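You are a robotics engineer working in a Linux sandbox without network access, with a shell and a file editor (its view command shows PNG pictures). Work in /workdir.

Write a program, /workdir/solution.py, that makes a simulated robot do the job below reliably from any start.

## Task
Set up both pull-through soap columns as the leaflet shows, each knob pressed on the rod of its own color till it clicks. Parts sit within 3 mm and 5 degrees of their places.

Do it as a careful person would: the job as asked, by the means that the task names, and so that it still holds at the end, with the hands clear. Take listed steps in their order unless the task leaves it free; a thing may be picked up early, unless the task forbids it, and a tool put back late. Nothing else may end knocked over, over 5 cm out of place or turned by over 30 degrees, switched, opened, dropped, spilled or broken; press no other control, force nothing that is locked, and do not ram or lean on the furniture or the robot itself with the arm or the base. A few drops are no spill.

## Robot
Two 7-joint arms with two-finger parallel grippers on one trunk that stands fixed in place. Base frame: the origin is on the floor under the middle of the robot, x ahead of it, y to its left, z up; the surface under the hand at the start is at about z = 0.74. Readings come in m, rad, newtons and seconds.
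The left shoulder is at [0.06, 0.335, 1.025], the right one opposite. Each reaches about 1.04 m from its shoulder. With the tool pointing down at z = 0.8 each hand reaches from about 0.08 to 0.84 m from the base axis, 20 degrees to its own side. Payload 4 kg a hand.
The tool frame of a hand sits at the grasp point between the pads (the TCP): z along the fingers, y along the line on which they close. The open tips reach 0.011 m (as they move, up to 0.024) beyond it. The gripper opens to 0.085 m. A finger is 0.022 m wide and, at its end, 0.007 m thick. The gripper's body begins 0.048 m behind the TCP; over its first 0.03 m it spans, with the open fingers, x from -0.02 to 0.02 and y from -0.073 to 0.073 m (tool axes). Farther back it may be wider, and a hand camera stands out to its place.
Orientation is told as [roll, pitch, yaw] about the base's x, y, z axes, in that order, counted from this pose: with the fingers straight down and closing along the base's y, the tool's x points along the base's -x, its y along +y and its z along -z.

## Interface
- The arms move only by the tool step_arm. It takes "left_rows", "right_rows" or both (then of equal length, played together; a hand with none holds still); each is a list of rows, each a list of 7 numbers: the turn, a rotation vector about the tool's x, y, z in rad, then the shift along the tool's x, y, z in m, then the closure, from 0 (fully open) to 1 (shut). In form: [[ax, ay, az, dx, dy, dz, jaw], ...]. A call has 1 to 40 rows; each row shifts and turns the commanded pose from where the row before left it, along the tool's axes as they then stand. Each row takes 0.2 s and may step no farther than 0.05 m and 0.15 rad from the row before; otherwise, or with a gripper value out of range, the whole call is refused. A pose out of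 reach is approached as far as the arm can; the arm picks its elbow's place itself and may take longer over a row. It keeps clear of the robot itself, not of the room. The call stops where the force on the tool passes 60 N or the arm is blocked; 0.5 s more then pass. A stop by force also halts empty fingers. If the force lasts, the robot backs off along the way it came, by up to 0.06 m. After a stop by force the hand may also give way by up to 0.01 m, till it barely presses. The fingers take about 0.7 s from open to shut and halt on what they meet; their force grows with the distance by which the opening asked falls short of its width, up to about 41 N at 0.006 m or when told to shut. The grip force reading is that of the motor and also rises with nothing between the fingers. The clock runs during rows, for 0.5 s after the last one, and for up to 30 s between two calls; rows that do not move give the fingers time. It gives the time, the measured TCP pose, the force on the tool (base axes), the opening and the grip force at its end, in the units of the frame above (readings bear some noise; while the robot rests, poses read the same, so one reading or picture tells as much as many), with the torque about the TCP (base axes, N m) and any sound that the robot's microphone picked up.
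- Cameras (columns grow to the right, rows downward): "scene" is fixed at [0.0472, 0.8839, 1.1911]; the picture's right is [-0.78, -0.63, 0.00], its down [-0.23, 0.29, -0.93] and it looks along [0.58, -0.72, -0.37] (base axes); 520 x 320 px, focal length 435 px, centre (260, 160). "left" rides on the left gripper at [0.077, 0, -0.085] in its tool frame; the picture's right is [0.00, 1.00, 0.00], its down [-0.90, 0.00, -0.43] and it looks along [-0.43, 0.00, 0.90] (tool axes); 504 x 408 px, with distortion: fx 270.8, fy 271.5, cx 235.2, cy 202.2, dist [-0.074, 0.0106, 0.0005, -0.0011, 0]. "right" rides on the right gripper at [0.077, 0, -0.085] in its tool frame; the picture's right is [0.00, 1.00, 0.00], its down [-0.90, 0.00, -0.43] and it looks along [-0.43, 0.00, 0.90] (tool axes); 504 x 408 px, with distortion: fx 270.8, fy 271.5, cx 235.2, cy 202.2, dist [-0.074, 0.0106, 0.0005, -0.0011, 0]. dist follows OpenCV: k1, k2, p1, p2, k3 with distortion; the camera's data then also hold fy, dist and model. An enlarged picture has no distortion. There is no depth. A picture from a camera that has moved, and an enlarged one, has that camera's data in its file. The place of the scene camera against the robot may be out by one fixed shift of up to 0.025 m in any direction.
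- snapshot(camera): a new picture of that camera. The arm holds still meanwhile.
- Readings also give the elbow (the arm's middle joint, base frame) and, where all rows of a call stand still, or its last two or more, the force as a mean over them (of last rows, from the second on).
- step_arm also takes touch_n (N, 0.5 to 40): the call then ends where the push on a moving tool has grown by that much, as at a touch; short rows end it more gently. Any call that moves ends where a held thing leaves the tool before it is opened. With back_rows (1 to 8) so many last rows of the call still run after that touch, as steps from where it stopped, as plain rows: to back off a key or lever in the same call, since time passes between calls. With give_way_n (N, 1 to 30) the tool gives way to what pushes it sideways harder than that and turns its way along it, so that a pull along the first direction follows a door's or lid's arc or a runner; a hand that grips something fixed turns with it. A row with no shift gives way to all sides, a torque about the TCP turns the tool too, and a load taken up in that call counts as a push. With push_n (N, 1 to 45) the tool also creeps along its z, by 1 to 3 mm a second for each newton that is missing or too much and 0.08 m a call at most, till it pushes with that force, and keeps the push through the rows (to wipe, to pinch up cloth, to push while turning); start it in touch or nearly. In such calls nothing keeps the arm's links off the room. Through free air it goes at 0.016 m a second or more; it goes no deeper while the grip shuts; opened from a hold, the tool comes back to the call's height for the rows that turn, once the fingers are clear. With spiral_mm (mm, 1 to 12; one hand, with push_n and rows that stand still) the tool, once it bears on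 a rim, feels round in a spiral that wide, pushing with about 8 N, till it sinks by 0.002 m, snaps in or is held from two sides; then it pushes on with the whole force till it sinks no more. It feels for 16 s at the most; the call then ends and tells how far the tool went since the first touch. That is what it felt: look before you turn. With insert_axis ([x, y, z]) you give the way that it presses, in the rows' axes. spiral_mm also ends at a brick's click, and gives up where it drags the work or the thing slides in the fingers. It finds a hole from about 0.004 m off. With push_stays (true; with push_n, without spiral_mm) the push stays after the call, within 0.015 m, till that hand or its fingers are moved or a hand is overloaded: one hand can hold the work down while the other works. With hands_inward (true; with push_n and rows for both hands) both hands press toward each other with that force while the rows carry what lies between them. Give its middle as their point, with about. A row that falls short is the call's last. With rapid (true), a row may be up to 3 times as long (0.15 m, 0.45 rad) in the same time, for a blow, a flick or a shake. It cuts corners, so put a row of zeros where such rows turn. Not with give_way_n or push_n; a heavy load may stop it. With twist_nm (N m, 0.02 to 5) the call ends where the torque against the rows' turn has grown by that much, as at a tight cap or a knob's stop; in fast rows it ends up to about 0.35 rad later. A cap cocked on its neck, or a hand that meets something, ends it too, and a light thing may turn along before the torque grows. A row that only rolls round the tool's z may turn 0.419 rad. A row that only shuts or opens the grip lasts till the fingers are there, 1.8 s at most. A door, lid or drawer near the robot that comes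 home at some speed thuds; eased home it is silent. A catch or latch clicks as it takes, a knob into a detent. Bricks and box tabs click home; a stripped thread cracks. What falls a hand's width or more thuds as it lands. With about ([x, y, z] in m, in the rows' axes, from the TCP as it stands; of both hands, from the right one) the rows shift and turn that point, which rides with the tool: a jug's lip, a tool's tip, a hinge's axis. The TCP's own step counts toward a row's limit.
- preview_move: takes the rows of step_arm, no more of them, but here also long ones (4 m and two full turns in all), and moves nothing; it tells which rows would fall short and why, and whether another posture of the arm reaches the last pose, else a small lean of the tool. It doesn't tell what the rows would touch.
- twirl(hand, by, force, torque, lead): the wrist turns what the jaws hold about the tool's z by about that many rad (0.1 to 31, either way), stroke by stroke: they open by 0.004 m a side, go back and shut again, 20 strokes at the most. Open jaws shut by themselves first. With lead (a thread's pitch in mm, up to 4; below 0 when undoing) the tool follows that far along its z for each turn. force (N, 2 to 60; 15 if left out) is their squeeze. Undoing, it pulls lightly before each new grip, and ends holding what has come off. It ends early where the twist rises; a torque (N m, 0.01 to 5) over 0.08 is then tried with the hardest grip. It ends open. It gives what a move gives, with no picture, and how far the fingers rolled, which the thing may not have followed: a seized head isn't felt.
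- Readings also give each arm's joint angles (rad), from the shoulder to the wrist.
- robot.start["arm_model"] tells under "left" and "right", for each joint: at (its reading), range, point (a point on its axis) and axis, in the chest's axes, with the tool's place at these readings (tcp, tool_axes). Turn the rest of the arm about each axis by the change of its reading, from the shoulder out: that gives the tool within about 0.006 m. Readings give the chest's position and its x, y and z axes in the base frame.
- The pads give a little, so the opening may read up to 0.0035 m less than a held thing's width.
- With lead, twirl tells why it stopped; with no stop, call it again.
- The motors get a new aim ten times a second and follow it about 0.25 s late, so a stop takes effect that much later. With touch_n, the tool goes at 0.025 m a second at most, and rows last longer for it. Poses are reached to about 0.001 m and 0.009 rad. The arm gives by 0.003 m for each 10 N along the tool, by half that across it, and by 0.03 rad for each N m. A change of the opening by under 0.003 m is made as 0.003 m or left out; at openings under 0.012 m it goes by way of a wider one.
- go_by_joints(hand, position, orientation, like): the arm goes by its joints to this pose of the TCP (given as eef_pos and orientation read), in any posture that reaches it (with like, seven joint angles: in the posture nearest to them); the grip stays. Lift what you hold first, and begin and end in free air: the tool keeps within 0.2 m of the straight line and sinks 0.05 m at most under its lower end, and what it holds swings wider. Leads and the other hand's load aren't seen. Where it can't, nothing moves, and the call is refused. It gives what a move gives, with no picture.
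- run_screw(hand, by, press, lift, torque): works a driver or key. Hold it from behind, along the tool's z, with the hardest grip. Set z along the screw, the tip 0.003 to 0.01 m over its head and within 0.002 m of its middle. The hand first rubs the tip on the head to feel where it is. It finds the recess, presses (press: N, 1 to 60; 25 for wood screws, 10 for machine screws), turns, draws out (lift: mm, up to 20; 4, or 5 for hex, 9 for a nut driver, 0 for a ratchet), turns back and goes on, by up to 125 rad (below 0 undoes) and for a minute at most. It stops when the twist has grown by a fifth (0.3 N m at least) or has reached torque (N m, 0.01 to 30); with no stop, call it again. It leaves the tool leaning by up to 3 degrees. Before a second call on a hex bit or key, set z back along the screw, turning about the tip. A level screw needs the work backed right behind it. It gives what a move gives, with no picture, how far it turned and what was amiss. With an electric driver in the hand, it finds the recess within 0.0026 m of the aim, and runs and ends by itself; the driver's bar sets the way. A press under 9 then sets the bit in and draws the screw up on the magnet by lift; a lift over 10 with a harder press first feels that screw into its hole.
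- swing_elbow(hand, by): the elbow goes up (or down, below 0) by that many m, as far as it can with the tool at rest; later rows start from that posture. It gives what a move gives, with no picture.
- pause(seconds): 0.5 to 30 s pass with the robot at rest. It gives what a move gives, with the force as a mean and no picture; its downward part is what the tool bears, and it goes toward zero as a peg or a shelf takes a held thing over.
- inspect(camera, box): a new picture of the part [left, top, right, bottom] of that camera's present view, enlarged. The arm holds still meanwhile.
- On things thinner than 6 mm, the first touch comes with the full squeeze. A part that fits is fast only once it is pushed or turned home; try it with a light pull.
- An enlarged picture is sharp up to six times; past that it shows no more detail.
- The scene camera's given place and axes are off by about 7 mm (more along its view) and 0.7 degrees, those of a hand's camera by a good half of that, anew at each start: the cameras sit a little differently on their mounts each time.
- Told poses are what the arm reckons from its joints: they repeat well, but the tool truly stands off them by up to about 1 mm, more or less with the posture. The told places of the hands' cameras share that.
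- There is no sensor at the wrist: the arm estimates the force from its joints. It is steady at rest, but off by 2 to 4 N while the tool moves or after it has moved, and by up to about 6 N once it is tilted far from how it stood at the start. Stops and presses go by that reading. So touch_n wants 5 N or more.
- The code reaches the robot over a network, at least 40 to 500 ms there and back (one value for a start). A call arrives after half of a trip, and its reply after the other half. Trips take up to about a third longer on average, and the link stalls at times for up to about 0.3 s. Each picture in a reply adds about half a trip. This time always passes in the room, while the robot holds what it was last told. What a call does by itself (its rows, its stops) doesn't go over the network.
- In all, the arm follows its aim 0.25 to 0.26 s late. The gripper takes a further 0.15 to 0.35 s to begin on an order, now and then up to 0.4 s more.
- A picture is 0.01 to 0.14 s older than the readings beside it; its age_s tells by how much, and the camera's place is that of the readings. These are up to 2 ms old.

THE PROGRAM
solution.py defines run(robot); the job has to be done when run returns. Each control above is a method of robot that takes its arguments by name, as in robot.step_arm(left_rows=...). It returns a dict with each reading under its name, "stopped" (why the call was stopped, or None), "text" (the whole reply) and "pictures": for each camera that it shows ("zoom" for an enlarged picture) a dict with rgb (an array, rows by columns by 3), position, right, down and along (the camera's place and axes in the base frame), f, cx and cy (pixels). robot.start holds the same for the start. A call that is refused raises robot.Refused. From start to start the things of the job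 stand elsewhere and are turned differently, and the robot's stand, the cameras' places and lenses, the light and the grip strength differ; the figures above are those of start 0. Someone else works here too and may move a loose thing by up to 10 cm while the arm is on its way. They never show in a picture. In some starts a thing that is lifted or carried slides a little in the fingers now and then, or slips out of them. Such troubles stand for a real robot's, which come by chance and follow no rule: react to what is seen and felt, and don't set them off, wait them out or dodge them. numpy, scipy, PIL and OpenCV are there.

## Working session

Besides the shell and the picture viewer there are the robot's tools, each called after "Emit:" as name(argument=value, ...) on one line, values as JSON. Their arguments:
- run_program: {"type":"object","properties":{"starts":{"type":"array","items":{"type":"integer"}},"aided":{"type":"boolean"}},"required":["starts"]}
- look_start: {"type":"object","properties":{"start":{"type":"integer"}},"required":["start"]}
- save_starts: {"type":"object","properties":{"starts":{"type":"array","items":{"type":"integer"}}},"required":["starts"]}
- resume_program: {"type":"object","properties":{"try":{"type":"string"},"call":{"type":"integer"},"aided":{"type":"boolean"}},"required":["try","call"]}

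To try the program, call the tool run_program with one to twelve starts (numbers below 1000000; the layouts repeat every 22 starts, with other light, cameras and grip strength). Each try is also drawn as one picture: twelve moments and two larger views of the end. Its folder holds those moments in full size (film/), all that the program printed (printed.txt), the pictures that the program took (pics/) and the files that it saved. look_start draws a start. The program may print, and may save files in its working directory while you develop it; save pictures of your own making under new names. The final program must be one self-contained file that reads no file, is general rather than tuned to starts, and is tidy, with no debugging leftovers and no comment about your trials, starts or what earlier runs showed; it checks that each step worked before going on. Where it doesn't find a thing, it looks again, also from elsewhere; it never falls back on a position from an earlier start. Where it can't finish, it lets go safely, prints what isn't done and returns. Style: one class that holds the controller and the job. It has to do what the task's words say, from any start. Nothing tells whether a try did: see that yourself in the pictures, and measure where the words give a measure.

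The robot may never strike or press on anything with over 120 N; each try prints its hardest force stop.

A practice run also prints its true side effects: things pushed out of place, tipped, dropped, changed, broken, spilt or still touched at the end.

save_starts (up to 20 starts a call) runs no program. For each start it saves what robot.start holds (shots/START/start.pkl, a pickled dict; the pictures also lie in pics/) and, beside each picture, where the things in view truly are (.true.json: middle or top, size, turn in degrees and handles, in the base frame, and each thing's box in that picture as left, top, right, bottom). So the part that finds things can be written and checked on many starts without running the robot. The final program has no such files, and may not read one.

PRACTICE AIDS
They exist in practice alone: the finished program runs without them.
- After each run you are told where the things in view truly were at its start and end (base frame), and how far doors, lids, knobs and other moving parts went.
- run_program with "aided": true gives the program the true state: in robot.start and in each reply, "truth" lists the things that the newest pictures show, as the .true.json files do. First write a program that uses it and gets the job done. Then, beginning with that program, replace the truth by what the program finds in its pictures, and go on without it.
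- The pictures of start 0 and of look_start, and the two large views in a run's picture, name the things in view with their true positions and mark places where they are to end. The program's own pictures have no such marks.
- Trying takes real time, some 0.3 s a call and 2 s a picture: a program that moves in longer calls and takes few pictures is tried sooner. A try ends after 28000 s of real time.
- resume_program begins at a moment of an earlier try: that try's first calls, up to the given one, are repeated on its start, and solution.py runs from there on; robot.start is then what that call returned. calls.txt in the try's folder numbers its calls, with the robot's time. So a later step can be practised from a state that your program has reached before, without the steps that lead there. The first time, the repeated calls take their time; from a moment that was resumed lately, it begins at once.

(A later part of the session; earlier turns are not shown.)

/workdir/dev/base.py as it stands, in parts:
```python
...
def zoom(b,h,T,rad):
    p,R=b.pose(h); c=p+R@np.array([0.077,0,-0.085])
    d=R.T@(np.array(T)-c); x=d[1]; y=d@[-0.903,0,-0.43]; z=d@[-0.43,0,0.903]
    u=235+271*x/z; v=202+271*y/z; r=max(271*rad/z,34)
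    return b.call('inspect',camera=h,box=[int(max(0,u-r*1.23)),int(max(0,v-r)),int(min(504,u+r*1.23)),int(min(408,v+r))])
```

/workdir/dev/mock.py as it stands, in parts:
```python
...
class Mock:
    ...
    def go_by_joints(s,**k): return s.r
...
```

Emit:
run_program(starts=[72,73,74,75,76,77,78,79])

```text
start 72: the program ran to its end; ended at 485 s after 358 calls; force stops 0; side effects: none; picture: runs/032_start72/film.png
truly, at the start (base frame, m): column stand middle [0.573, 0.121, 0.777], turned 108.0 degrees; double ring yoke middle [0.633, 0.478, 0.75], turned -122.0 degrees; end cup middle [0.388, 0.301, 0.756], turned 105.0 degrees; column tube middle [0.488, 0.505, 0.791], turned 56.0 degrees; pink disc rod middle [0.506, 0.352, 0.809], turned -88.0 degrees; spoked rod guide middle [0.593, 0.324, 0.753], turned -157.0 degrees; end cup middle [0.395, -0.083, 0.756], turned -178.0 degrees; column tube middle [0.577, -0.188, 0.791], turned -32.0 degrees; teal disc rod middle [0.563, -0.075, 0.809], turned -4.0 degrees; spoked rod guide middle [0.369, -0.256, 0.752], turned 170.0 degrees; pink knob middle [0.641, -0.069, 0.757], turned -152.0 degrees; teal knob middle [0.462, -0.229, 0.757], turned 7.0 degrees; right column parts board middle [0.527, -0.16, 0.746], turned -89.0 degrees; left column parts board middle [0.504, 0.402, 0.746], turned -88.0 degrees
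truly, at the end (base frame, m): column stand middle [0.573, 0.121, 0.777], turned 108.0 degrees; double ring yoke middle [0.574, 0.12, 0.81], turned -72.0 degrees; end cup middle [0.555, 0.182, 0.767], turned 106.0 degrees; column tube middle [0.554, 0.181, 0.806], turned 57.0 degrees; pink disc rod middle [0.554, 0.182, 0.824], turned -84.0 degrees; spoked rod guide middle [0.554, 0.182, 0.852], turned -152.0 degrees; end cup middle [0.594, 0.06, 0.767], turned -178.0 degrees; column tube middle [0.593, 0.06, 0.806], turned -32.0 degrees; teal disc rod middle [0.593, 0.061, 0.824], turned -3.0 degrees; spoked rod guide middle [0.593, 0.061, 0.852], turned 171.0 degrees; pink knob middle [0.554, 0.182, 0.888], turned -142.0 degrees; teal knob middle [0.593, 0.061, 0.888], turned 7.0 degrees; left column parts board middle [0.504, 0.402, 0.746], turned -88.0 degrees; thumb nut middle [0.568, -0.718, 0.746], turned -90.0 degrees; thumb nut middle [0.642, -0.718, 0.746], turned -90.0 degrees
Both columns are set up.

start 73: the program ran to its end; ended at 557 s after 369 calls; force stops 0; side effects: none; picture: runs/032_start73/film.png
truly, at the start (base frame, m): column stand middle [0.539, 0.01, 0.777], turned 152.0 degrees; double ring yoke middle [0.598, 0.233, 0.75], turned -115.0 degrees; end cup middle [0.336, 0.339, 0.755], turned -38.0 degrees; column tube middle [0.524, 0.386, 0.791], turned -64.0 degrees; pink disc rod middle [0.487, 0.276, 0.809], turned -113.0 degrees; spoked rod guide middle [0.643, 0.394, 0.752], turned -113.0 degrees; end cup middle [0.574, -0.249, 0.756], turned -101.0 degrees; column tube middle [0.561, -0.326, 0.791], turned 85.0 degrees; teal disc rod middle [0.431, -0.353, 0.809], turned 55.0 degrees; spoked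 rod guide middle [0.348, -0.357, 0.752], turned -22.0 degrees; pink knob middle [0.682, -0.315, 0.751], turned -112.0 degrees; teal knob middle [0.502, -0.163, 0.757], turned -108.0 degrees; right column parts board middle [0.514, -0.267, 0.746], turned -90.0 degrees; left column parts board middle [0.507, 0.322, 0.746], turned -113.0 degrees
truly, at the end (base frame, m): column stand middle [0.539, 0.01, 0.777], turned 152.0 degrees; double ring yoke middle [0.539, 0.01, 0.81], turned -28.0 degrees; end cup middle [0.483, 0.04, 0.767], turned 157.0 degrees; column tube middle [0.483, 0.039, 0.806], turned -64.0 degrees; pink disc rod middle [0.483, 0.04, 0.824], turned -113.0 degrees; spoked rod guide middle [0.483, 0.04, 0.852], turned -113.0 degrees; end cup middle [0.595, -0.02, 0.767], turned -57.0 degrees; column tube middle [0.595, -0.02, 0.806], turned 85.0 degrees; teal disc rod middle [0.596, -0.02, 0.824], turned 55.0 degrees; spoked rod guide middle [0.595, -0.02, 0.852], turned -66.0 degrees; pink knob middle [0.483, 0.04, 0.888], turned -112.0 degrees; teal knob middle [0.596, -0.02, 0.888], turned -107.0 degrees; left column parts board middle [0.507, 0.322, 0.746], turned -113.0 degrees; right column parts board middle [0.514, -0.267, 0.746], turned -90.0 degrees
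Both columns are set up.

start 74: the program ran to its end; ended at 727 s after 505 calls; force stops 0; side effects: none; picture: runs/032_start74/film.png
truly, at the start (base frame, m): column stand middle [0.469, 0.08, 0.777], turned 56.0 degrees; double ring yoke middle [0.587, 0.354, 0.75], turned 2.0 degrees; end cup middle [0.372, 0.327, 0.756], turned 121.0 degrees; column tube middle [0.45, 0.443, 0.791], turned -20.0 degrees; pink disc rod middle [0.293, 0.396, 0.809], turned -99.0 degrees; spoked rod guide middle [0.323, 0.476, 0.752], turned 131.0 degrees; end cup middle [0.302, -0.232, 0.756], turned 18.0 degrees; column tube middle [0.511, -0.334, 0.791], turned -93.0 degrees; teal disc rod middle [0.461, -0.259, 0.809], turned -29.0 degrees; spoked rod guide middle [0.543, -0.127, 0.752], turned -90.0 degrees; pink knob middle [0.303, -0.329, 0.757], turned 175.0 degrees; teal knob middle [0.492, -0.192, 0.757], turned -178.0 degrees; left column parts board middle [0.44, 0.36, 0.746], turned -90.0 degrees; right column parts board middle [0.436, -0.259, 0.746], turned -84.0 degrees; column mould leaflet middle [0.807, -0.036, 0.873], turned -92.0 degrees
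truly, at the end (base frame, m): column stand middle [0.469, 0.08, 0.777], turned 56.0 degrees; double ring yoke middle [0.469, 0.081, 0.81], turned 56.0 degrees; end cup middle [0.505, 0.134, 0.767], turned 120.0 degrees; column tube middle [0.505, 0.134, 0.806], turned -21.0 degrees; pink disc rod middle [0.504, 0.134, 0.824], turned -100.0 degrees; spoked rod guide middle [0.505, 0.134, 0.852], turned 130.0 degrees; end cup middle [0.432, 0.027, 0.767], turned 12.0 degrees; column tube middle [0.433, 0.027, 0.806], turned -93.0 degrees; teal disc rod middle [0.433, 0.027, 0.824], turned -29.0 degrees; spoked rod guide middle [0.433, 0.027, 0.852], turned -90.0 degrees; pink knob middle [0.504, 0.134, 0.888], turned -121.0 degrees; teal knob middle [0.433, 0.027, 0.888], turned -172.0 degrees; left column parts board middle [0.44, 0.36, 0.746], turned -90.0 degrees; thumb nut middle [0.518, -0.768, 0.746], turned -90.0 degrees; right column parts board middle [0.436, -0.258, 0.746], turned -84.0 degrees; thumb nut middle [0.592, -0.768, 0.746], turned -90.0 degrees
Mishap: the knob is no longer where it was.
Mishap: the knob slipped out of the right hand.
Both columns are set up.

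start 75: the program ran to its end; ended at 835 s after 531 calls; force stops 0; side effects: none; picture: runs/032_start75/film.png
truly, at the start (base frame, m): column stand middle [0.542, -0.052, 0.777], turned 11.0 degrees; double ring yoke middle [0.611, 0.363, 0.75], turned 38.0 degrees; end cup middle [0.384, 0.219, 0.756], turned 69.0 degrees; column tube middle [0.436, 0.413, 0.791], turned -26.0 degrees; pink disc rod middle [0.589, 0.242, 0.809], turned -3.0 degrees; spoked rod guide middle [0.339, 0.314, 0.753], turned 97.0 degrees; end cup middle [0.412, -0.309, 0.756], turned -167.0 degrees; column tube middle [0.631, -0.361, 0.791], turned -21.0 degrees; teal disc rod middle [0.607, -0.269, 0.809], turned 9.0 degrees; spoked rod guide middle [0.508, -0.381, 0.753], turned 41.0 degrees; pink knob middle [0.525, -0.301, 0.757], turned 20.0 degrees; teal knob middle [0.606, -0.177, 0.757], turned -97.0 degrees; right column parts board middle [0.508, -0.289, 0.746], turned -77.0 degrees; left column parts board middle [0.464, 0.312, 0.746], turned -84.0 degrees
truly, at the end (base frame, m): column stand middle [0.542, -0.052, 0.777], turned 11.0 degrees; double ring yoke middle [0.541, -0.052, 0.81], turned 10.0 degrees; end cup middle [0.604, -0.04, 0.767], turned 55.0 degrees; column tube middle [0.604, -0.04, 0.806], turned -26.0 degrees; pink disc rod middle [0.604, -0.04, 0.824], turned -3.0 degrees; spoked rod guide middle [0.604, -0.04, 0.852], turned 97.0 degrees; end cup middle [0.478, -0.064, 0.767], turned -168.0 degrees; column tube middle [0.478, -0.063, 0.806], turned -22.0 degrees; teal disc rod middle [0.478, -0.063, 0.824], turned 9.0 degrees; spoked rod guide middle [0.477, -0.063, 0.852], turned 46.0 degrees; pink knob middle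 [0.604, -0.04, 0.888], turned 21.0 degrees; teal knob middle [0.478, -0.063, 0.888], turned -110.0 degrees; left column parts board middle [0.464, 0.312, 0.746], turned -84.0 degrees; right column parts board middle [0.508, -0.289, 0.746], turned -77.0 degrees
Mishap: the guide slipped out of the right hand.
Mishap: the knob slipped out of the right hand.
Both columns are set up.

start 76: the program ran to its end; ended at 531 s after 369 calls; force stops 0; side effects: none; picture: runs/032_start76/film.png
truly, at the start (base frame, m): column stand middle [0.548, -0.082, 0.777], turned -145.0 degrees; double ring yoke middle [0.624, 0.272, 0.75], turned 93.0 degrees; end cup middle [0.394, 0.205, 0.756], turned -135.0 degrees; column tube middle [0.488, 0.245, 0.791], turned 172.0 degrees; pink disc rod middle [0.488, 0.327, 0.809], turned -145.0 degrees; spoked rod guide middle [0.374, 0.287, 0.753], turned 106.0 degrees; end cup middle [0.638, -0.295, 0.756], turned -28.0 degrees; column tube middle [0.474, -0.392, 0.791], turned -102.0 degrees; teal disc rod middle [0.533, -0.284, 0.809], turned 168.0 degrees; spoked rod guide middle [0.369, -0.461, 0.753], turned 93.0 degrees; pink knob middle [0.349, -0.336, 0.757], turned -52.0 degrees; teal knob middle [0.586, -0.468, 0.757], turned 9.0 degrees; right column parts board middle [0.502, -0.384, 0.746], turned -88.0 degrees; left column parts board middle [0.507, 0.224, 0.746], turned -73.0 degrees
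truly, at the end (base frame, m): column stand middle [0.548, -0.082, 0.777], turned -145.0 degrees; double ring yoke middle [0.548, -0.082, 0.81], turned 35.0 degrees; end cup middle [0.6, -0.046, 0.767], turned -136.0 degrees; column tube middle [0.6, -0.046, 0.806], turned 172.0 degrees; pink disc rod middle [0.6, -0.045, 0.824], turned -145.0 degrees; spoked rod guide middle [0.6, -0.045, 0.852], turned 106.0 degrees; end cup middle [0.495, -0.119, 0.767], turned -28.0 degrees; column tube middle [0.495, -0.119, 0.806], turned -102.0 degrees; teal disc rod middle [0.496, -0.12, 0.824], turned 168.0 degrees; spoked rod guide middle [0.495, -0.12, 0.852], turned 92.0 degrees; pink knob middle [0.6, -0.045, 0.888], turned -52.0 degrees; teal knob middle [0.496, -0.12, 0.888], turned 8.0 degrees; right column parts board middle [0.502, -0.384, 0.746], turned -88.0 degrees
Both columns are set up.

start 77: the program ran to its end; ended at 643 s after 369 calls; force stops 0; side effects: none; picture: runs/032_start77/film.png
truly, at the start (base frame, m): column stand middle [0.578, -0.062, 0.777], turned -27.0 degrees; double ring yoke middle [0.692, 0.21, 0.75], turned -100.0 degrees; end cup middle [0.388, 0.273, 0.755], turned -177.0 degrees; column tube middle [0.596, 0.365, 0.791], turned 15.0 degrees; pink disc rod middle [0.593, 0.208, 0.809], turned -65.0 degrees; spoked rod guide middle [0.473, 0.293, 0.753], turned 167.0 degrees; end cup middle [0.697, -0.341, 0.756], turned 123.0 degrees; column tube middle [0.575, -0.44, 0.789], turned -123.0 degrees; teal disc rod middle [0.432, -0.293, 0.809], turned 123.0 degrees; spoked rod guide middle [0.407, -0.375, 0.753], turned -114.0 degrees; pink knob middle [0.615, -0.265, 0.757], turned 66.0 degrees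; teal knob middle [0.621, -0.34, 0.757], turned 76.0 degrees; right column parts board middle [0.556, -0.316, 0.746], turned -92.0 degrees; left column parts board middle [0.557, 0.301, 0.746], turned -100.0 degrees
truly, at the end (base frame, m): column stand middle [0.578, -0.062, 0.777], turned -27.0 degrees; double ring yoke middle [0.578, -0.063, 0.81], turned -26.0 degrees; end cup middle [0.521, -0.035, 0.767], turned -179.0 degrees; column tube middle [0.52, -0.035, 0.806], turned 15.0 degrees; pink disc rod middle [0.521, -0.034, 0.824], turned -64.0 degrees; spoked rod guide middle [0.52, -0.034, 0.852], turned 166.0 degrees; end cup middle [0.636, -0.091, 0.767], turned 123.0 degrees; column tube middle [0.636, -0.09, 0.806], turned -124.0 degrees; teal disc rod middle [0.636, -0.09, 0.824], turned 123.0 degrees; pink knob middle [0.521, -0.034, 0.888], turned 66.0 degrees; teal knob middle [0.636, -0.09, 0.888], turned 75.0 degrees; right column parts board middle [0.556, -0.316, 0.746], turned -92.0 degrees; left column parts board middle [0.557, 0.301, 0.746], turned -100.0 degrees
Both columns are set up.

start 78: the program ran to its end; ended at 531 s after 372 calls; force stops 0; side effects: none; picture: runs/032_start78/film.png
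truly, at the start (base frame, m): column stand middle [0.511, 0.105, 0.777], turned 106.0 degrees; double ring yoke middle [0.579, 0.501, 0.75], turned 82.0 degrees; end cup middle [0.323, 0.324, 0.756], turned 23.0 degrees; column tube middle [0.381, 0.51, 0.79], turned -24.0 degrees; pink disc rod middle [0.401, 0.377, 0.809], turned 147.0 degrees; spoked rod guide middle [0.306, 0.447, 0.753], turned -175.0 degrees; end cup middle [0.31, -0.052, 0.756], turned -120.0 degrees; column tube middle [0.478, -0.282, 0.791], turned -154.0 degrees; teal disc rod middle [0.486, -0.136, 0.809], turned 138.0 degrees; spoked rod guide middle [0.351, -0.228, 0.753], turned -5.0 degrees; pink knob middle [0.454, -0.051, 0.755], turned 17.0 degrees; teal knob middle [0.593, -0.172, 0.755], turned -63.0 degrees; right column parts board middle [0.43, -0.168, 0.746], turned -95.0 degrees; left column parts board middle [0.466, 0.401, 0.746], turned -82.0 degrees
truly, at the end (base frame, m): column stand middle [0.511, 0.105, 0.777], turned 106.0 degrees; double ring yoke middle [0.511, 0.105, 0.81], turned 106.0 degrees; end cup middle [0.493, 0.166, 0.767], turned 23.0 degrees; column tube middle [0.493, 0.166, 0.806], turned -25.0 degrees; pink disc rod middle [0.492, 0.166, 0.824], turned 147.0 degrees; spoked rod guide middle [0.493, 0.166, 0.852], turned -176.0 degrees; end cup middle [0.529, 0.044, 0.767], turned -120.0 degrees; column tube middle [0.529, 0.043, 0.806], turned -155.0 degrees; teal disc rod middle [0.529, 0.042, 0.824], turned 137.0 degrees; spoked rod guide middle [0.529, 0.043, 0.852], turned -6.0 degrees; pink knob middle [0.492, 0.166, 0.888], turned 19.0 degrees; teal knob middle [0.529, 0.042, 0.888], turned -57.0 degrees; left column parts board middle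 [0.466, 0.401, 0.746], turned -82.0 degrees; thumb nut middle [0.518, -0.718, 0.746], turned -90.0 degrees; thumb nut middle [0.592, -0.718, 0.746], turned -90.0 degrees
Both columns are set up.

start 79: the program ran to its end; ended at 599 s after 357 calls; force stops 0; side effects: none; picture: runs/032_start79/film.png
truly, at the start (base frame, m): column stand middle [0.583, -0.011, 0.777], turned 75.0 degrees; double ring yoke middle [0.638, 0.373, 0.75], turned -168.0 degrees; end cup middle [0.421, 0.283, 0.756], turned -13.0 degrees; column tube middle [0.465, 0.42, 0.791], turned -88.0 degrees; pink disc rod middle [0.495, 0.292, 0.809], turned -83.0 degrees; spoked rod guide middle [0.384, 0.379, 0.753], turned -83.0 degrees; end cup middle [0.34, -0.259, 0.756], turned -51.0 degrees; column tube middle [0.565, -0.387, 0.791], turned 59.0 degrees; teal disc rod middle [0.606, -0.183, 0.809], turned 87.0 degrees; spoked rod guide middle [0.337, -0.348, 0.753], turned -165.0 degrees; pink knob middle [0.645, -0.381, 0.757], turned -8.0 degrees; teal knob middle [0.561, -0.279, 0.757], turned 137.0 degrees; right column parts board middle [0.494, -0.284, 0.746], turned -88.0 degrees; left column parts board middle [0.489, 0.342, 0.746], turned -83.0 degrees
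truly, at the end (base frame, m): column stand middle [0.583, -0.011, 0.777], turned 75.0 degrees; double ring yoke middle [0.583, -0.011, 0.81], turned -106.0 degrees; end cup middle [0.601, 0.05, 0.767], turned 2.0 degrees; column tube middle [0.6, 0.05, 0.806], turned -88.0 degrees; pink disc rod middle [0.6, 0.05, 0.824], turned -83.0 degrees; spoked rod guide middle [0.6, 0.05, 0.852], turned -82.0 degrees; end cup middle [0.566, -0.072, 0.767], turned -50.0 degrees; column tube middle [0.566, -0.072, 0.806], turned 59.0 degrees; teal disc rod middle [0.566, -0.072, 0.824], turned 87.0 degrees; spoked rod guide middle [0.566, -0.073, 0.852], turned -163.0 degrees; pink knob middle [0.6, 0.05, 0.888], turned -9.0 degrees; teal knob middle [0.566, -0.072, 0.888], turned 137.0 degrees; left column parts board middle [0.489, 0.342, 0.746], turned -83.0 degrees; right column parts board middle [0.494, -0.284, 0.746], turned -88.0 degrees
Both columns are set up.
```

```bash
cd /workdir && ls runs/032_start77/film | tr '\n' ' '; ls runs/032_start77/pics | grep png | sort -n | tail -14 | tr '\n' ' '; python - <<'EOF'
import cv2,glob,numpy as np
fs=sorted(glob.glob('/workdir/runs/032_start77/pics/*zoom.png'),key=lambda s:int(s.split('/')[-1].split('_')[0]))
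ims=[cv2.imread(f) for f in (fs[-2],fs[-1])]
f=sorted(glob.glob('/workdir/runs/032_start77/film/*.png'))
print(f[-3:])
end=cv2.imread(f[-1])
ims.append(end)
ims=[cv2.resize(i,(int(i.shape[1]*420/i.shape[0]),420)) for i in ims]
cv2.imwrite('/tmp/v77.png',np.hstack(ims))
EOF
```

```text
00_0s.png 01_25s.png 02_48s.png 03_75s.png 04_100s.png 05_160s.png 06_212s.png 07_266s.png 08_337s.png 09_421s.png 10_527s.png 11_643s.png 371_zoom.png 375_zoom.png 376_zoom.png 379_zoom.png 380_zoom.png 387_zoom.png 388_zoom.png 389_zoom.png 398_zoom.png 399_zoom.png 409_zoom.png 410_zoom.png 411_zoom.png 412_zoom.png ['/workdir/runs/032_start77/film/09_421s.png', '/workdir/runs/032_start77/film/10_527s.png', '/workdir/runs/032_start77/film/11_643s.png']
```

View /tmp/v77.png

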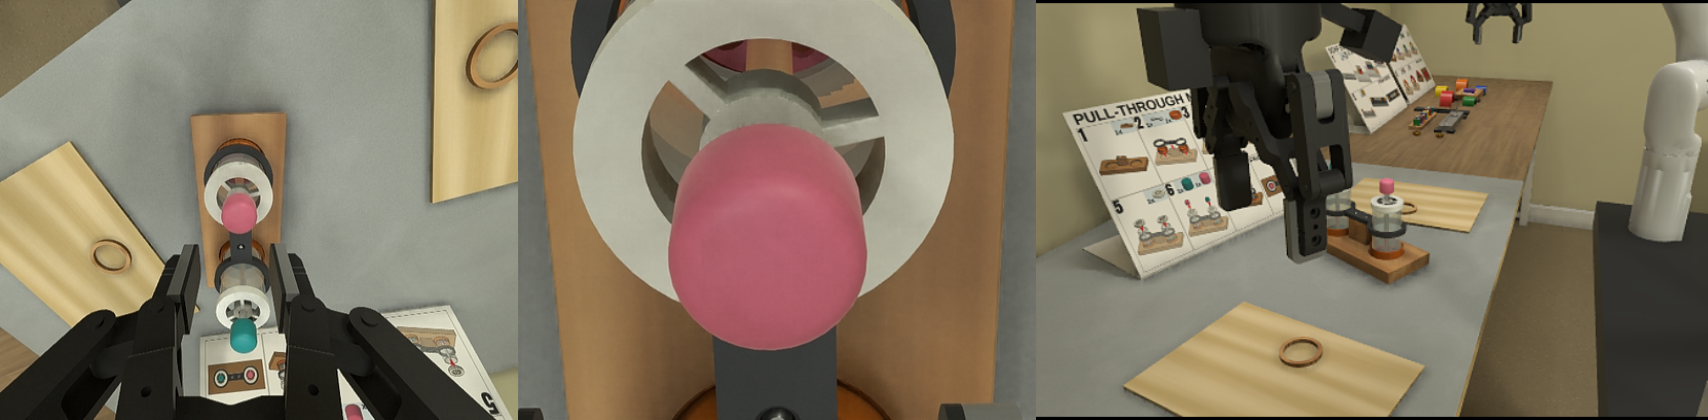

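Emit:
run_program(starts=[80,81,82,83,84,85,86,87])

```text
start 80: the program ran to its end; ended at 723 s after 470 calls; force stops 0; side effects: none; picture: runs/033_start80/film.png
truly, at the start (base frame, m): column stand middle [0.562, -0.011, 0.777], turned 115.0 degrees; double ring yoke middle [0.647, 0.291, 0.75], turned -94.0 degrees; end cup middle [0.337, 0.37, 0.754], turned -11.0 degrees; column tube middle [0.515, 0.365, 0.791], turned 178.0 degrees; pink disc rod middle [0.482, 0.206, 0.809], turned 59.0 degrees; spoked rod guide middle [0.434, 0.346, 0.753], turned 30.0 degrees; end cup middle [0.362, -0.233, 0.756], turned 25.0 degrees; column tube middle [0.484, -0.392, 0.791], turned 174.0 degrees; teal disc rod middle [0.566, -0.302, 0.809], turned -85.0 degrees; spoked rod guide middle [0.36, -0.364, 0.753], turned 162.0 degrees; pink knob middle [0.649, -0.378, 0.757], turned -149.0 degrees; teal knob middle [0.568, -0.356, 0.757], turned 98.0 degrees; right column parts board middle [0.489, -0.3, 0.746], turned -85.0 degrees; left column parts board middle [0.512, 0.302, 0.746], turned -83.0 degrees; column mould leaflet middle [0.819, -0.098, 0.873], turned -84.0 degrees
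truly, at the end (base frame, m): column stand middle [0.562, -0.011, 0.777], turned 115.0 degrees; double ring yoke middle [0.562, -0.011, 0.81], turned -64.0 degrees; end cup middle [0.536, 0.046, 0.767], turned -52.0 degrees; column tube middle [0.535, 0.045, 0.806], turned -180.0 degrees; pink disc rod middle [0.535, 0.046, 0.824], turned 57.0 degrees; spoked rod guide middle [0.535, 0.046, 0.852], turned 30.0 degrees; end cup middle [0.59, -0.069, 0.767], turned 25.0 degrees; column tube middle [0.59, -0.069, 0.806], turned 174.0 degrees; teal disc rod middle [0.589, -0.069, 0.824], turned -85.0 degrees; spoked rod guide middle [0.589, -0.069, 0.852], turned 163.0 degrees; pink knob middle [0.535, 0.046, 0.888], turned -154.0 degrees; teal knob middle [0.589, -0.069, 0.888], turned 98.0 degrees; right column parts board middle [0.489, -0.3, 0.746], turned -85.0 degrees; left column parts board middle [0.512, 0.302, 0.746], turned -83.0 degrees
Mishap: the yoke slipped out of the left hand.
Mishap: the rod slipped out of the right hand.
Both columns are set up.

start 81: the program ran to its end; ended at 893 s after 639 calls; force stops 0; side effects: none; picture: runs/033_start81/film.png
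truly, at the start (base frame, m): column stand middle [0.584, 0.021, 0.777], turned -164.0 degrees; double ring yoke middle [0.716, 0.34, 0.75], turned 6.0 degrees; end cup middle [0.415, 0.292, 0.756], turned 3.0 degrees; column tube middle [0.554, 0.422, 0.79], turned 97.0 degrees; pink disc rod middle [0.62, 0.195, 0.809], turned 71.0 degrees; spoked rod guide middle [0.399, 0.392, 0.753], turned 40.0 degrees; end cup middle [0.447, -0.156, 0.756], turned -129.0 degrees; column tube middle [0.669, -0.189, 0.791], turned -124.0 degrees; teal disc rod middle [0.575, -0.252, 0.809], turned -88.0 degrees; spoked rod guide middle [0.413, -0.258, 0.753], turned 41.0 degrees; pink knob middle [0.687, -0.387, 0.752], turned -22.0 degrees; teal knob middle [0.631, -0.284, 0.757], turned 180.0 degrees; left column parts board middle [0.552, 0.301, 0.746], turned -88.0 degrees; right column parts board middle [0.568, -0.23, 0.746], turned -101.0 degrees
truly, at the end (base frame, m): column stand middle [0.584, 0.021, 0.777], turned -164.0 degrees; double ring yoke middle [0.584, 0.021, 0.81], turned 16.0 degrees; end cup middle [0.646, 0.039, 0.767], turned -9.0 degrees; column tube middle [0.646, 0.039, 0.806], turned 97.0 degrees; pink disc rod middle [0.646, 0.039, 0.824], turned 70.0 degrees; spoked rod guide middle [0.646, 0.039, 0.852], turned 39.0 degrees; end cup middle [0.522, 0.003, 0.767], turned -114.0 degrees; column tube middle [0.522, 0.003, 0.806], turned -124.0 degrees; teal disc rod middle [0.522, 0.003, 0.824], turned -87.0 degrees; spoked rod guide middle [0.522, 0.003, 0.852], turned 42.0 degrees; pink knob middle [0.646, 0.039, 0.888], turned 128.0 degrees; teal knob middle [0.522, 0.003, 0.888], turned -29.0 degrees; left column parts board middle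 [0.552, 0.301, 0.746], turned -88.0 degrees
Mishap: the cup slipped out of the left hand.
Mishap: the knob slipped out of the right hand.
Mishap: the knob cannot be put down as it is held.
Mishap: the knob cannot be put down as it is held.
Mishap: the knob slipped out of the left hand.
Both columns are set up.

start 82: the program ran to its end; ended at 556 s after 399 calls; force stops 0; side effects: none; picture: runs/033_start82/film.png
truly, at the start (base frame, m): column stand middle [0.648, -0.025, 0.777], turned 154.0 degrees; double ring yoke middle [0.726, 0.207, 0.75], turned -78.0 degrees; end cup middle [0.439, 0.263, 0.756], turned 73.0 degrees; column tube middle [0.589, 0.428, 0.791], turned 70.0 degrees; pink disc rod middle [0.682, 0.396, 0.809], turned 35.0 degrees; spoked rod guide middle [0.433, 0.42, 0.753], turned 169.0 degrees; end cup middle [0.505, -0.24, 0.756], turned 88.0 degrees; column tube middle [0.681, -0.362, 0.791], turned -67.0 degrees; teal disc rod middle [0.64, -0.263, 0.809], turned -131.0 degrees; spoked rod guide middle [0.462, -0.373, 0.753], turned 41.0 degrees; pink knob middle [0.539, -0.144, 0.752], turned 156.0 degrees; teal knob middle [0.566, -0.286, 0.757], turned 162.0 degrees; right column parts board middle [0.595, -0.281, 0.746], turned -97.0 degrees; left column parts board middle [0.576, 0.324, 0.746], turned -92.0 degrees
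truly, at the end (base frame, m): column stand middle [0.648, -0.025, 0.777], turned 154.0 degrees; double ring yoke middle [0.648, -0.025, 0.81], turned -26.0 degrees; end cup middle [0.591, 0.004, 0.767], turned 73.0 degrees; column tube middle [0.591, 0.003, 0.806], turned 71.0 degrees; pink disc rod middle [0.591, 0.003, 0.824], turned 36.0 degrees; spoked rod guide middle [0.591, 0.003, 0.852], turned 169.0 degrees; end cup middle [0.705, -0.053, 0.767], turned 88.0 degrees; column tube middle [0.705, -0.054, 0.806], turned -37.0 degrees; teal disc rod middle [0.706, -0.054, 0.824], turned -131.0 degrees; spoked rod guide middle [0.706, -0.053, 0.852], turned 85.0 degrees; pink knob middle [0.591, 0.003, 0.888], turned -138.0 degrees; left column parts board middle [0.576, 0.324, 0.746], turned -92.0 degrees; right column parts board middle [0.595, -0.281, 0.746], turned -97.0 degrees
Both columns are set up.

start 83: the program ran to its end; ended at 548 s after 425 calls; force stops 0; side effects: none; picture: runs/033_start83/film.png
truly, at the start (base frame, m): column stand middle [0.516, -0.087, 0.777], turned -14.0 degrees; double ring yoke middle [0.568, 0.264, 0.75], turned -104.0 degrees; end cup middle [0.282, 0.204, 0.754], turned -71.0 degrees; column tube middle [0.368, 0.186, 0.791], turned 60.0 degrees; pink disc rod middle [0.446, 0.121, 0.809], turned -150.0 degrees; spoked rod guide middle [0.602, 0.115, 0.751], turned -99.0 degrees; end cup middle [0.32, -0.306, 0.756], turned -122.0 degrees; column tube middle [0.554, -0.257, 0.791], turned 24.0 degrees; teal disc rod middle [0.451, -0.276, 0.809], turned -22.0 degrees; spoked rod guide middle [0.323, -0.465, 0.753], turned -127.0 degrees; pink knob middle [0.541, -0.371, 0.757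], turned -46.0 degrees; teal knob middle [0.599, -0.43, 0.754], turned -86.0 degrees; right column parts board middle [0.441, -0.363, 0.746], turned -69.0 degrees; left column parts board middle [0.449, 0.223, 0.746], turned -92.0 degrees; column mould leaflet middle [0.81, -0.186, 0.873], turned -99.0 degrees
truly, at the end (base frame, m): column stand middle [0.516, -0.087, 0.777], turned -15.0 degrees; double ring yoke middle [0.516, -0.087, 0.81], turned -14.0 degrees; end cup middle [0.453, -0.071, 0.767], turned -75.0 degrees; column tube middle [0.453, -0.071, 0.806], turned 60.0 degrees; pink disc rod middle [0.453, -0.07, 0.824], turned -150.0 degrees; spoked rod guide middle [0.454, -0.071, 0.852], turned -98.0 degrees; end cup middle [0.578, -0.102, 0.767], turned -107.0 degrees; column tube middle [0.577, -0.103, 0.806], turned 24.0 degrees; teal disc rod middle [0.578, -0.102, 0.824], turned -23.0 degrees; spoked rod guide middle [0.577, -0.103, 0.852], turned -126.0 degrees; pink knob middle [0.453, -0.07, 0.888], turned -46.0 degrees; teal knob middle [0.578, -0.102, 0.888], turned -83.0 degrees; right column parts board middle [0.441, -0.363, 0.746], turned -69.0 degrees
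Mishap: the cup stuck 6 mm above its seat.
Both columns are set up.

start 84: the program ran to its end; ended at 561 s after 426 calls; force stops 0; side effects: none; picture: runs/033_start84/film.png
truly, at the start (base frame, m): column stand middle [0.577, 0.059, 0.777], turned -34.0 degrees; double ring yoke middle [0.691, 0.344, 0.75], turned 133.0 degrees; end cup middle [0.379, 0.246, 0.755], turned 72.0 degrees; column tube middle [0.53, 0.429, 0.789], turned -32.0 degrees; pink disc rod middle [0.542, 0.256, 0.809], turned -92.0 degrees; spoked rod guide middle [0.381, 0.346, 0.752], turned -170.0 degrees; end cup middle [0.388, -0.179, 0.756], turned -124.0 degrees; column tube middle [0.665, -0.382, 0.791], turned 145.0 degrees; teal disc rod middle [0.616, -0.25, 0.809], turned -101.0 degrees; spoked rod guide middle [0.401, -0.307, 0.753], turned -116.0 degrees; pink knob middle [0.694, -0.236, 0.757], turned -81.0 degrees; teal knob middle [0.577, -0.374, 0.757], turned 89.0 degrees; left column parts board middle [0.543, 0.306, 0.746], turned -92.0 degrees; right column parts board middle [0.541, -0.281, 0.746], turned -93.0 degrees
truly, at the end (base frame, m): column stand middle [0.577, 0.059, 0.777], turned -34.0 degrees; double ring yoke middle [0.577, 0.059, 0.81], turned 145.0 degrees; end cup middle [0.525, 0.095, 0.767], turned 73.0 degrees; column tube middle [0.524, 0.095, 0.806], turned -33.0 degrees; pink disc rod middle [0.523, 0.095, 0.824], turned -94.0 degrees; spoked rod guide middle [0.523, 0.095, 0.852], turned -169.0 degrees; end cup middle [0.629, 0.022, 0.767], turned -123.0 degrees; column tube middle [0.629, 0.022, 0.806], turned 146.0 degrees; teal disc rod middle [0.629, 0.022, 0.824], turned -101.0 degrees; spoked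 rod guide middle [0.629, 0.022, 0.852], turned -93.0 degrees; pink knob middle [0.523, 0.095, 0.888], turned -79.0 degrees; left column parts board middle [0.543, 0.306, 0.746], turned -92.0 degrees; right column parts board middle [0.541, -0.281, 0.746], turned -93.0 degrees
Mishap: the yoke slipped out of the left hand.
Both columns are set up.

start 85: the program ran to its end; ended at 544 s after 376 calls; force stops 0; side effects: none; picture: runs/033_start85/film.png
truly, at the start (base frame, m): column stand middle [0.428, -0.114, 0.777], turned -10.0 degrees; double ring yoke middle [0.553, 0.318, 0.75], turned 43.0 degrees; end cup middle [0.323, 0.108, 0.755], turned 151.0 degrees; column tube middle [0.377, 0.312, 0.791], turned -97.0 degrees; pink disc rod middle [0.42, 0.188, 0.809], turned -83.0 degrees; spoked rod guide middle [0.27, 0.296, 0.753], turned 4.0 degrees; end cup middle [0.267, -0.253, 0.756], turned 109.0 degrees; column tube middle [0.379, -0.411, 0.791], turned -6.0 degrees; teal disc rod middle [0.3, -0.373, 0.809], turned 42.0 degrees; spoked rod guide middle [0.508, -0.382, 0.753], turned -118.0 degrees; pink knob middle [0.546, -0.253, 0.757], turned 154.0 degrees; teal knob middle [0.467, -0.457, 0.757], turned -21.0 degrees; right column parts board middle [0.406, -0.353, 0.746], turned -93.0 degrees; left column parts board middle [0.414, 0.238, 0.746], turned -83.0 degrees; column mould leaflet middle [0.75, -0.128, 0.873], turned -85.0 degrees
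truly, at the end (base frame, m): column stand middle [0.428, -0.114, 0.777], turned -10.0 degrees; double ring yoke middle [0.428, -0.114, 0.81], turned -9.0 degrees; end cup middle [0.366, -0.103, 0.767], turned 151.0 degrees; column tube middle [0.365, -0.104, 0.806], turned -96.0 degrees; pink disc rod middle [0.364, -0.103, 0.824], turned -83.0 degrees; spoked rod guide middle [0.364, -0.104, 0.852], turned 3.0 degrees; end cup middle [0.491, -0.124, 0.767], turned 108.0 degrees; column tube middle [0.492, -0.125, 0.806], turned -5.0 degrees; teal disc rod middle [0.492, -0.125, 0.824], turned 41.0 degrees; spoked rod guide middle [0.492, -0.124, 0.852], turned -117.0 degrees; pink knob middle [0.364, -0.103, 0.888], turned 154.0 degrees; teal knob middle [0.492, -0.124, 0.888], turned -22.0 degrees; right column parts board middle [0.406, -0.353, 0.746], turned -93.0 degrees; left column parts board middle [0.414, 0.238, 0.746], turned -83.0 degrees
Both columns are set up.

start 86: the program ran to its end; ended at 492 s after 364 calls; force stops 0; side effects: none; picture: runs/033_start86/film.png
truly, at the start (base frame, m): column stand middle [0.48, 0.054, 0.777], turned -135.0 degrees; double ring yoke middle [0.601, 0.422, 0.75], turned 130.0 degrees; end cup middle [0.378, 0.362, 0.756], turned -105.0 degrees; column tube middle [0.376, 0.468, 0.791], turned 85.0 degrees; pink disc rod middle [0.466, 0.293, 0.809], turned -71.0 degrees; spoked rod guide middle [0.293, 0.478, 0.752], turned 154.0 degrees; end cup middle [0.324, -0.21, 0.756], turned -115.0 degrees; column tube middle [0.595, -0.284, 0.791], turned 76.0 degrees; teal disc rod middle [0.48, -0.121, 0.809], turned -43.0 degrees; spoked rod guide middle [0.326, -0.317, 0.753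], turned 160.0 degrees; pink knob middle [0.484, -0.34, 0.755], turned -108.0 degrees; teal knob middle [0.285, -0.111, 0.754], turned -111.0 degrees; right column parts board middle [0.448, -0.22, 0.746], turned -92.0 degrees; left column parts board middle [0.45, 0.39, 0.746], turned -92.0 degrees
truly, at the end (base frame, m): column stand middle [0.48, 0.054, 0.777], turned -135.0 degrees; double ring yoke middle [0.479, 0.054, 0.81], turned 45.0 degrees; end cup middle [0.524, 0.099, 0.767], turned -165.0 degrees; column tube middle [0.524, 0.1, 0.806], turned 85.0 degrees; pink disc rod middle [0.524, 0.1, 0.824], turned -71.0 degrees; spoked rod guide middle [0.524, 0.1, 0.852], turned 155.0 degrees; end cup middle [0.435, 0.009, 0.767], turned -116.0 degrees; column tube middle [0.434, 0.009, 0.806], turned 75.0 degrees; teal disc rod middle [0.435, 0.009, 0.824], turned -44.0 degrees; spoked rod guide middle [0.435, 0.009, 0.852], turned 161.0 degrees; pink knob middle [0.524, 0.1, 0.888], turned -104.0 degrees; teal knob middle [0.435, 0.009, 0.888], turned -116.0 degrees; left column parts board middle [0.45, 0.39, 0.746], turned -92.0 degrees; thumb nut middle [0.518, -0.768, 0.746], turned -90.0 degrees; thumb nut middle [0.592, -0.768, 0.746], turned -90.0 degrees
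Both columns are set up.

start 87: the program ran to its end; ended at 489 s after 371 calls; force stops 0; side effects: none; picture: runs/033_start87/film.png
truly, at the start (base frame, m): column stand middle [0.483, -0.004, 0.777], turned 148.0 degrees; double ring yoke middle [0.584, 0.232, 0.75], turned -98.0 degrees; end cup middle [0.32, 0.219, 0.756], turned -33.0 degrees; column tube middle [0.489, 0.348, 0.791], turned -52.0 degrees; pink disc rod middle [0.405, 0.276, 0.809], turned -178.0 degrees; spoked rod guide middle [0.32, 0.339, 0.753], turned 41.0 degrees; end cup middle [0.554, -0.433, 0.756], turned 160.0 degrees; column tube middle [0.282, -0.274, 0.79], turned -44.0 degrees; teal disc rod middle [0.592, -0.266, 0.809], turned 111.0 degrees; spoked rod guide middle [0.327, -0.396, 0.753], turned 0.0 degrees; pink knob middle [0.504, -0.314, 0.757], turned -40.0 degrees; teal knob middle [0.53, -0.363, 0.757], turned 77.0 degrees; right column parts board middle [0.455, -0.337, 0.746], turned -83.0 degrees; left column parts board middle [0.463, 0.314, 0.746], turned -95.0 degrees; column mould leaflet middle [0.798, -0.047, 0.873], turned -82.0 degrees
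truly, at the end (base frame, m): column stand middle [0.482, -0.004, 0.777], turned 148.0 degrees; double ring yoke middle [0.483, -0.004, 0.81], turned -31.0 degrees; end cup middle [0.428, 0.029, 0.767], turned -33.0 degrees; column tube middle [0.427, 0.029, 0.806], turned -52.0 degrees; pink disc rod middle [0.428, 0.03, 0.824], turned -177.0 degrees; spoked rod guide middle [0.428, 0.029, 0.852], turned 41.0 degrees; end cup middle [0.538, -0.037, 0.767], turned 175.0 degrees; column tube middle [0.538, -0.037, 0.806], turned -44.0 degrees; teal disc rod middle [0.537, -0.037, 0.824], turned 111.0 degrees; spoked rod guide middle [0.537, -0.037, 0.852], turned 0.0 degrees; pink knob middle [0.428, 0.03, 0.888], turned -38.0 degrees; teal knob middle [0.537, -0.037, 0.888], turned 77.0 degrees; right column parts board middle [0.455, -0.337, 0.746], turned -83.0 degrees; left column parts board middle [0.463, 0.314, 0.746], turned -95.0 degrees
Both columns are set up.
```

```bash
cd /workdir && python - <<'EOF'
import cv2,glob,numpy as np
rows=[]
for s in (82,84):
    fs=sorted(glob.glob(f'/workdir/runs/033_start{s}/pics/*zoom.png'),key=lambda s:int(s.split('/')[-1].split('_')[0]))
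    f=sorted(glob.glob(f'/workdir/runs/033_start{s}/film/*.png'))
    ims=[cv2.imread(x) for x in (fs[-2],f[-1])]
    ims=[cv2.resize(i,(int(i.shape[1]*400/i.shape[0]),400)) for i in ims]
    rows.append(np.hstack(ims))
w=min(r.shape[1] for r in rows)
cv2.imwrite('/tmp/v8284.png',np.vstack([r[:,:w] for r in rows]))
EOF
md5sum solution.py
```

```text
2bd015b9b92657347824c551585d0631  solution.py
```

View /tmp/v8284.png

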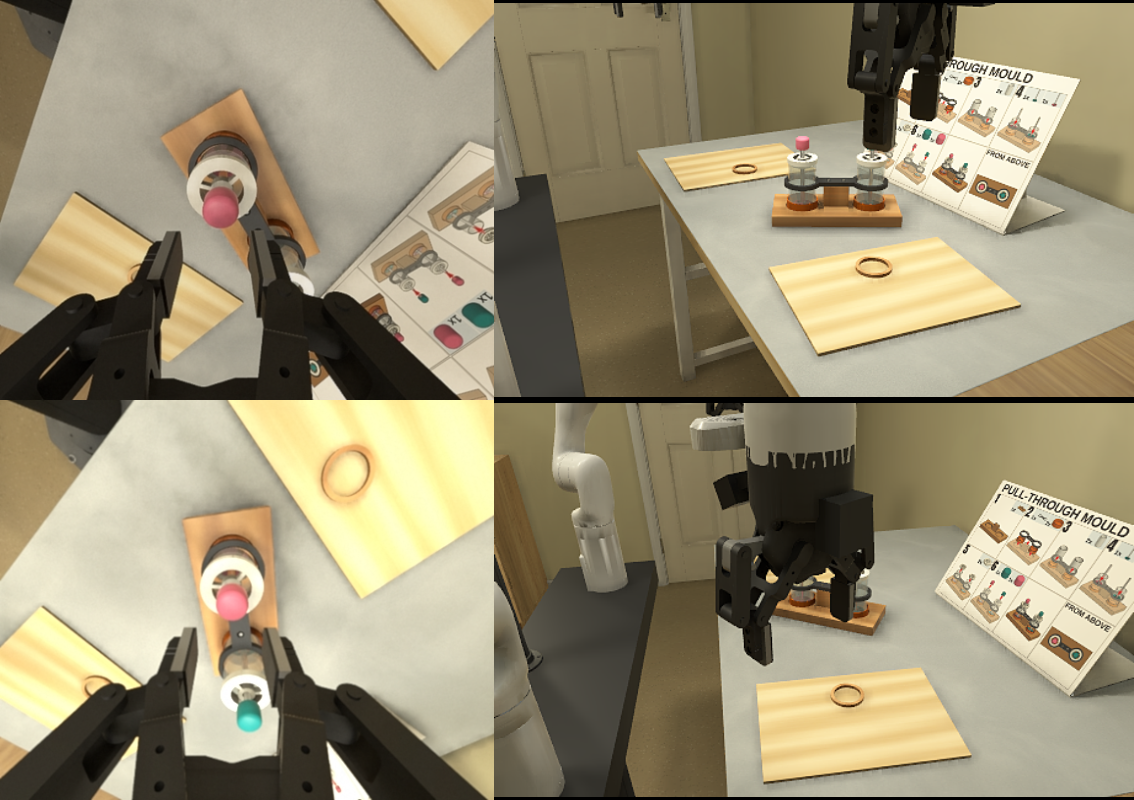

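```bash
cd /workdir && cp solution.py dev/solution_final.py && tail -n1 runs/033_start82/calls.txt runs/033_start84/calls.txt runs/032_start77/calls.txt && cat > solution.py <<'EOF'
def run(robot):
    robot.go_by_joints(hand='left', position=[0.42, 0.17, 1.15], orientation=[0, 0, 0])
    robot.go_by_joints(hand='right', position=[0.42, -0.17, 1.15], orientation=[0, 0, 0])
EOF
```

```text
==> runs/033_start82/calls.txt <==
399 556.5 s step_arm

==> runs/033_start84/calls.txt <==
426 561.1 s step_arm

==> runs/032_start77/calls.txt <==
369 642.9 s step_arm
```

Emit:
resume_program(try="033_start82", call=399)

```text
start 82: the program ran to its end; ended at 562 s after 2 calls; force stops 0; side effects: none; picture: runs/034_start82/film.png
truly, at the start (base frame, m): column stand middle [0.648, -0.025, 0.777], turned 154.0 degrees; double ring yoke middle [0.726, 0.207, 0.75], turned -78.0 degrees; end cup middle [0.439, 0.263, 0.756], turned 73.0 degrees; column tube middle [0.589, 0.428, 0.791], turned 70.0 degrees; pink disc rod middle [0.682, 0.396, 0.809], turned 35.0 degrees; spoked rod guide middle [0.433, 0.42, 0.753], turned 169.0 degrees; end cup middle [0.505, -0.24, 0.756], turned 88.0 degrees; column tube middle [0.681, -0.362, 0.791], turned -67.0 degrees; teal disc rod middle [0.64, -0.263, 0.809], turned -131.0 degrees; spoked rod guide middle [0.462, -0.373, 0.753], turned 41.0 degrees; pink knob middle [0.539, -0.144, 0.752], turned 156.0 degrees; teal knob middle [0.566, -0.286, 0.757], turned 162.0 degrees; right column parts board middle [0.595, -0.281, 0.746], turned -97.0 degrees; left column parts board middle [0.576, 0.324, 0.746], turned -92.0 degrees
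truly, at the end (base frame, m): column stand middle [0.648, -0.025, 0.777], turned 154.0 degrees; double ring yoke middle [0.648, -0.025, 0.81], turned -26.0 degrees; end cup middle [0.591, 0.004, 0.767], turned 73.0 degrees; column tube middle [0.591, 0.003, 0.806], turned 71.0 degrees; pink disc rod middle [0.591, 0.003, 0.824], turned 36.0 degrees; spoked rod guide middle [0.591, 0.003, 0.852], turned 169.0 degrees; end cup middle [0.705, -0.053, 0.767], turned 88.0 degrees; column tube middle [0.705, -0.054, 0.806], turned -37.0 degrees; teal disc rod middle [0.706, -0.054, 0.824], turned -131.0 degrees; spoked rod guide middle [0.706, -0.053, 0.852], turned 85.0 degrees; pink knob middle [0.591, 0.003, 0.888], turned -138.0 degrees; teal knob middle [0.706, -0.054, 0.888], turned 178.0 degrees
```

Emit:
resume_program(try="033_start84", call=426)

```text
start 84: the program ran to its end; ended at 566 s after 2 calls; force stops 0; side effects: none; picture: runs/035_start84/film.png
truly, at the start (base frame, m): column stand middle [0.577, 0.059, 0.777], turned -34.0 degrees; double ring yoke middle [0.691, 0.344, 0.75], turned 133.0 degrees; end cup middle [0.379, 0.246, 0.755], turned 72.0 degrees; column tube middle [0.53, 0.429, 0.789], turned -32.0 degrees; pink disc rod middle [0.542, 0.256, 0.809], turned -92.0 degrees; spoked rod guide middle [0.381, 0.346, 0.752], turned -170.0 degrees; end cup middle [0.388, -0.179, 0.756], turned -124.0 degrees; column tube middle [0.665, -0.382, 0.791], turned 145.0 degrees; teal disc rod middle [0.616, -0.25, 0.809], turned -101.0 degrees; spoked rod guide middle [0.401, -0.307, 0.753], turned -116.0 degrees; pink knob middle [0.694, -0.236, 0.757], turned -81.0 degrees; teal knob middle [0.577, -0.374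, 0.757], turned 89.0 degrees; left column parts board middle [0.543, 0.306, 0.746], turned -92.0 degrees; right column parts board middle [0.541, -0.281, 0.746], turned -93.0 degrees
truly, at the end (base frame, m): column stand middle [0.577, 0.059, 0.777], turned -34.0 degrees; double ring yoke middle [0.577, 0.059, 0.81], turned 145.0 degrees; end cup middle [0.525, 0.095, 0.767], turned 73.0 degrees; column tube middle [0.524, 0.095, 0.806], turned -33.0 degrees; pink disc rod middle [0.523, 0.095, 0.824], turned -94.0 degrees; spoked rod guide middle [0.523, 0.095, 0.852], turned -169.0 degrees; end cup middle [0.629, 0.022, 0.767], turned -123.0 degrees; column tube middle [0.629, 0.022, 0.806], turned 146.0 degrees; teal disc rod middle [0.629, 0.022, 0.824], turned -101.0 degrees; spoked rod guide middle [0.629, 0.022, 0.852], turned -93.0 degrees; pink knob middle [0.523, 0.095, 0.888], turned -79.0 degrees; teal knob middle [0.629, 0.023, 0.888], turned 89.0 degrees; right column parts board middle [0.541, -0.281, 0.746], turned -93.0 degrees; left column parts board middle [0.543, 0.306, 0.746], turned -92.0 degrees
```

```bash
cd /workdir && cp dev/solution_final.py solution.py && md5sum solution.py && python -c "import solution; print(solution.run, solution.ColumnSetup)" && grep -c '^class ' solution.py; cat runs/03[123]_*/printed.txt | sort | uniq -c; grep -l slipped runs/03[123]_*/printed.txt | wc -l
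```

```text
2bd015b9b92657347824c551585d0631  solution.py
<function run at 0x7fe647575120> <class 'solution.ColumnSetup'>
1
     24 Both columns are set up.
      1 Mishap: the cup slipped out of the left hand.
      1 Mishap: the cup stuck 6 mm above its seat.
      1 Mishap: the guide slipped out of the right hand.
      2 Mishap: the knob cannot be put down as it is held.
      1 Mishap: the knob is no longer where it was.
      1 Mishap: the knob slipped out of the left hand.
      3 Mishap: the knob slipped out of the right hand.
      1 Mishap: the rod slipped out of the right hand.
      2 Mishap: the yoke slipped out of the left hand.
5
```

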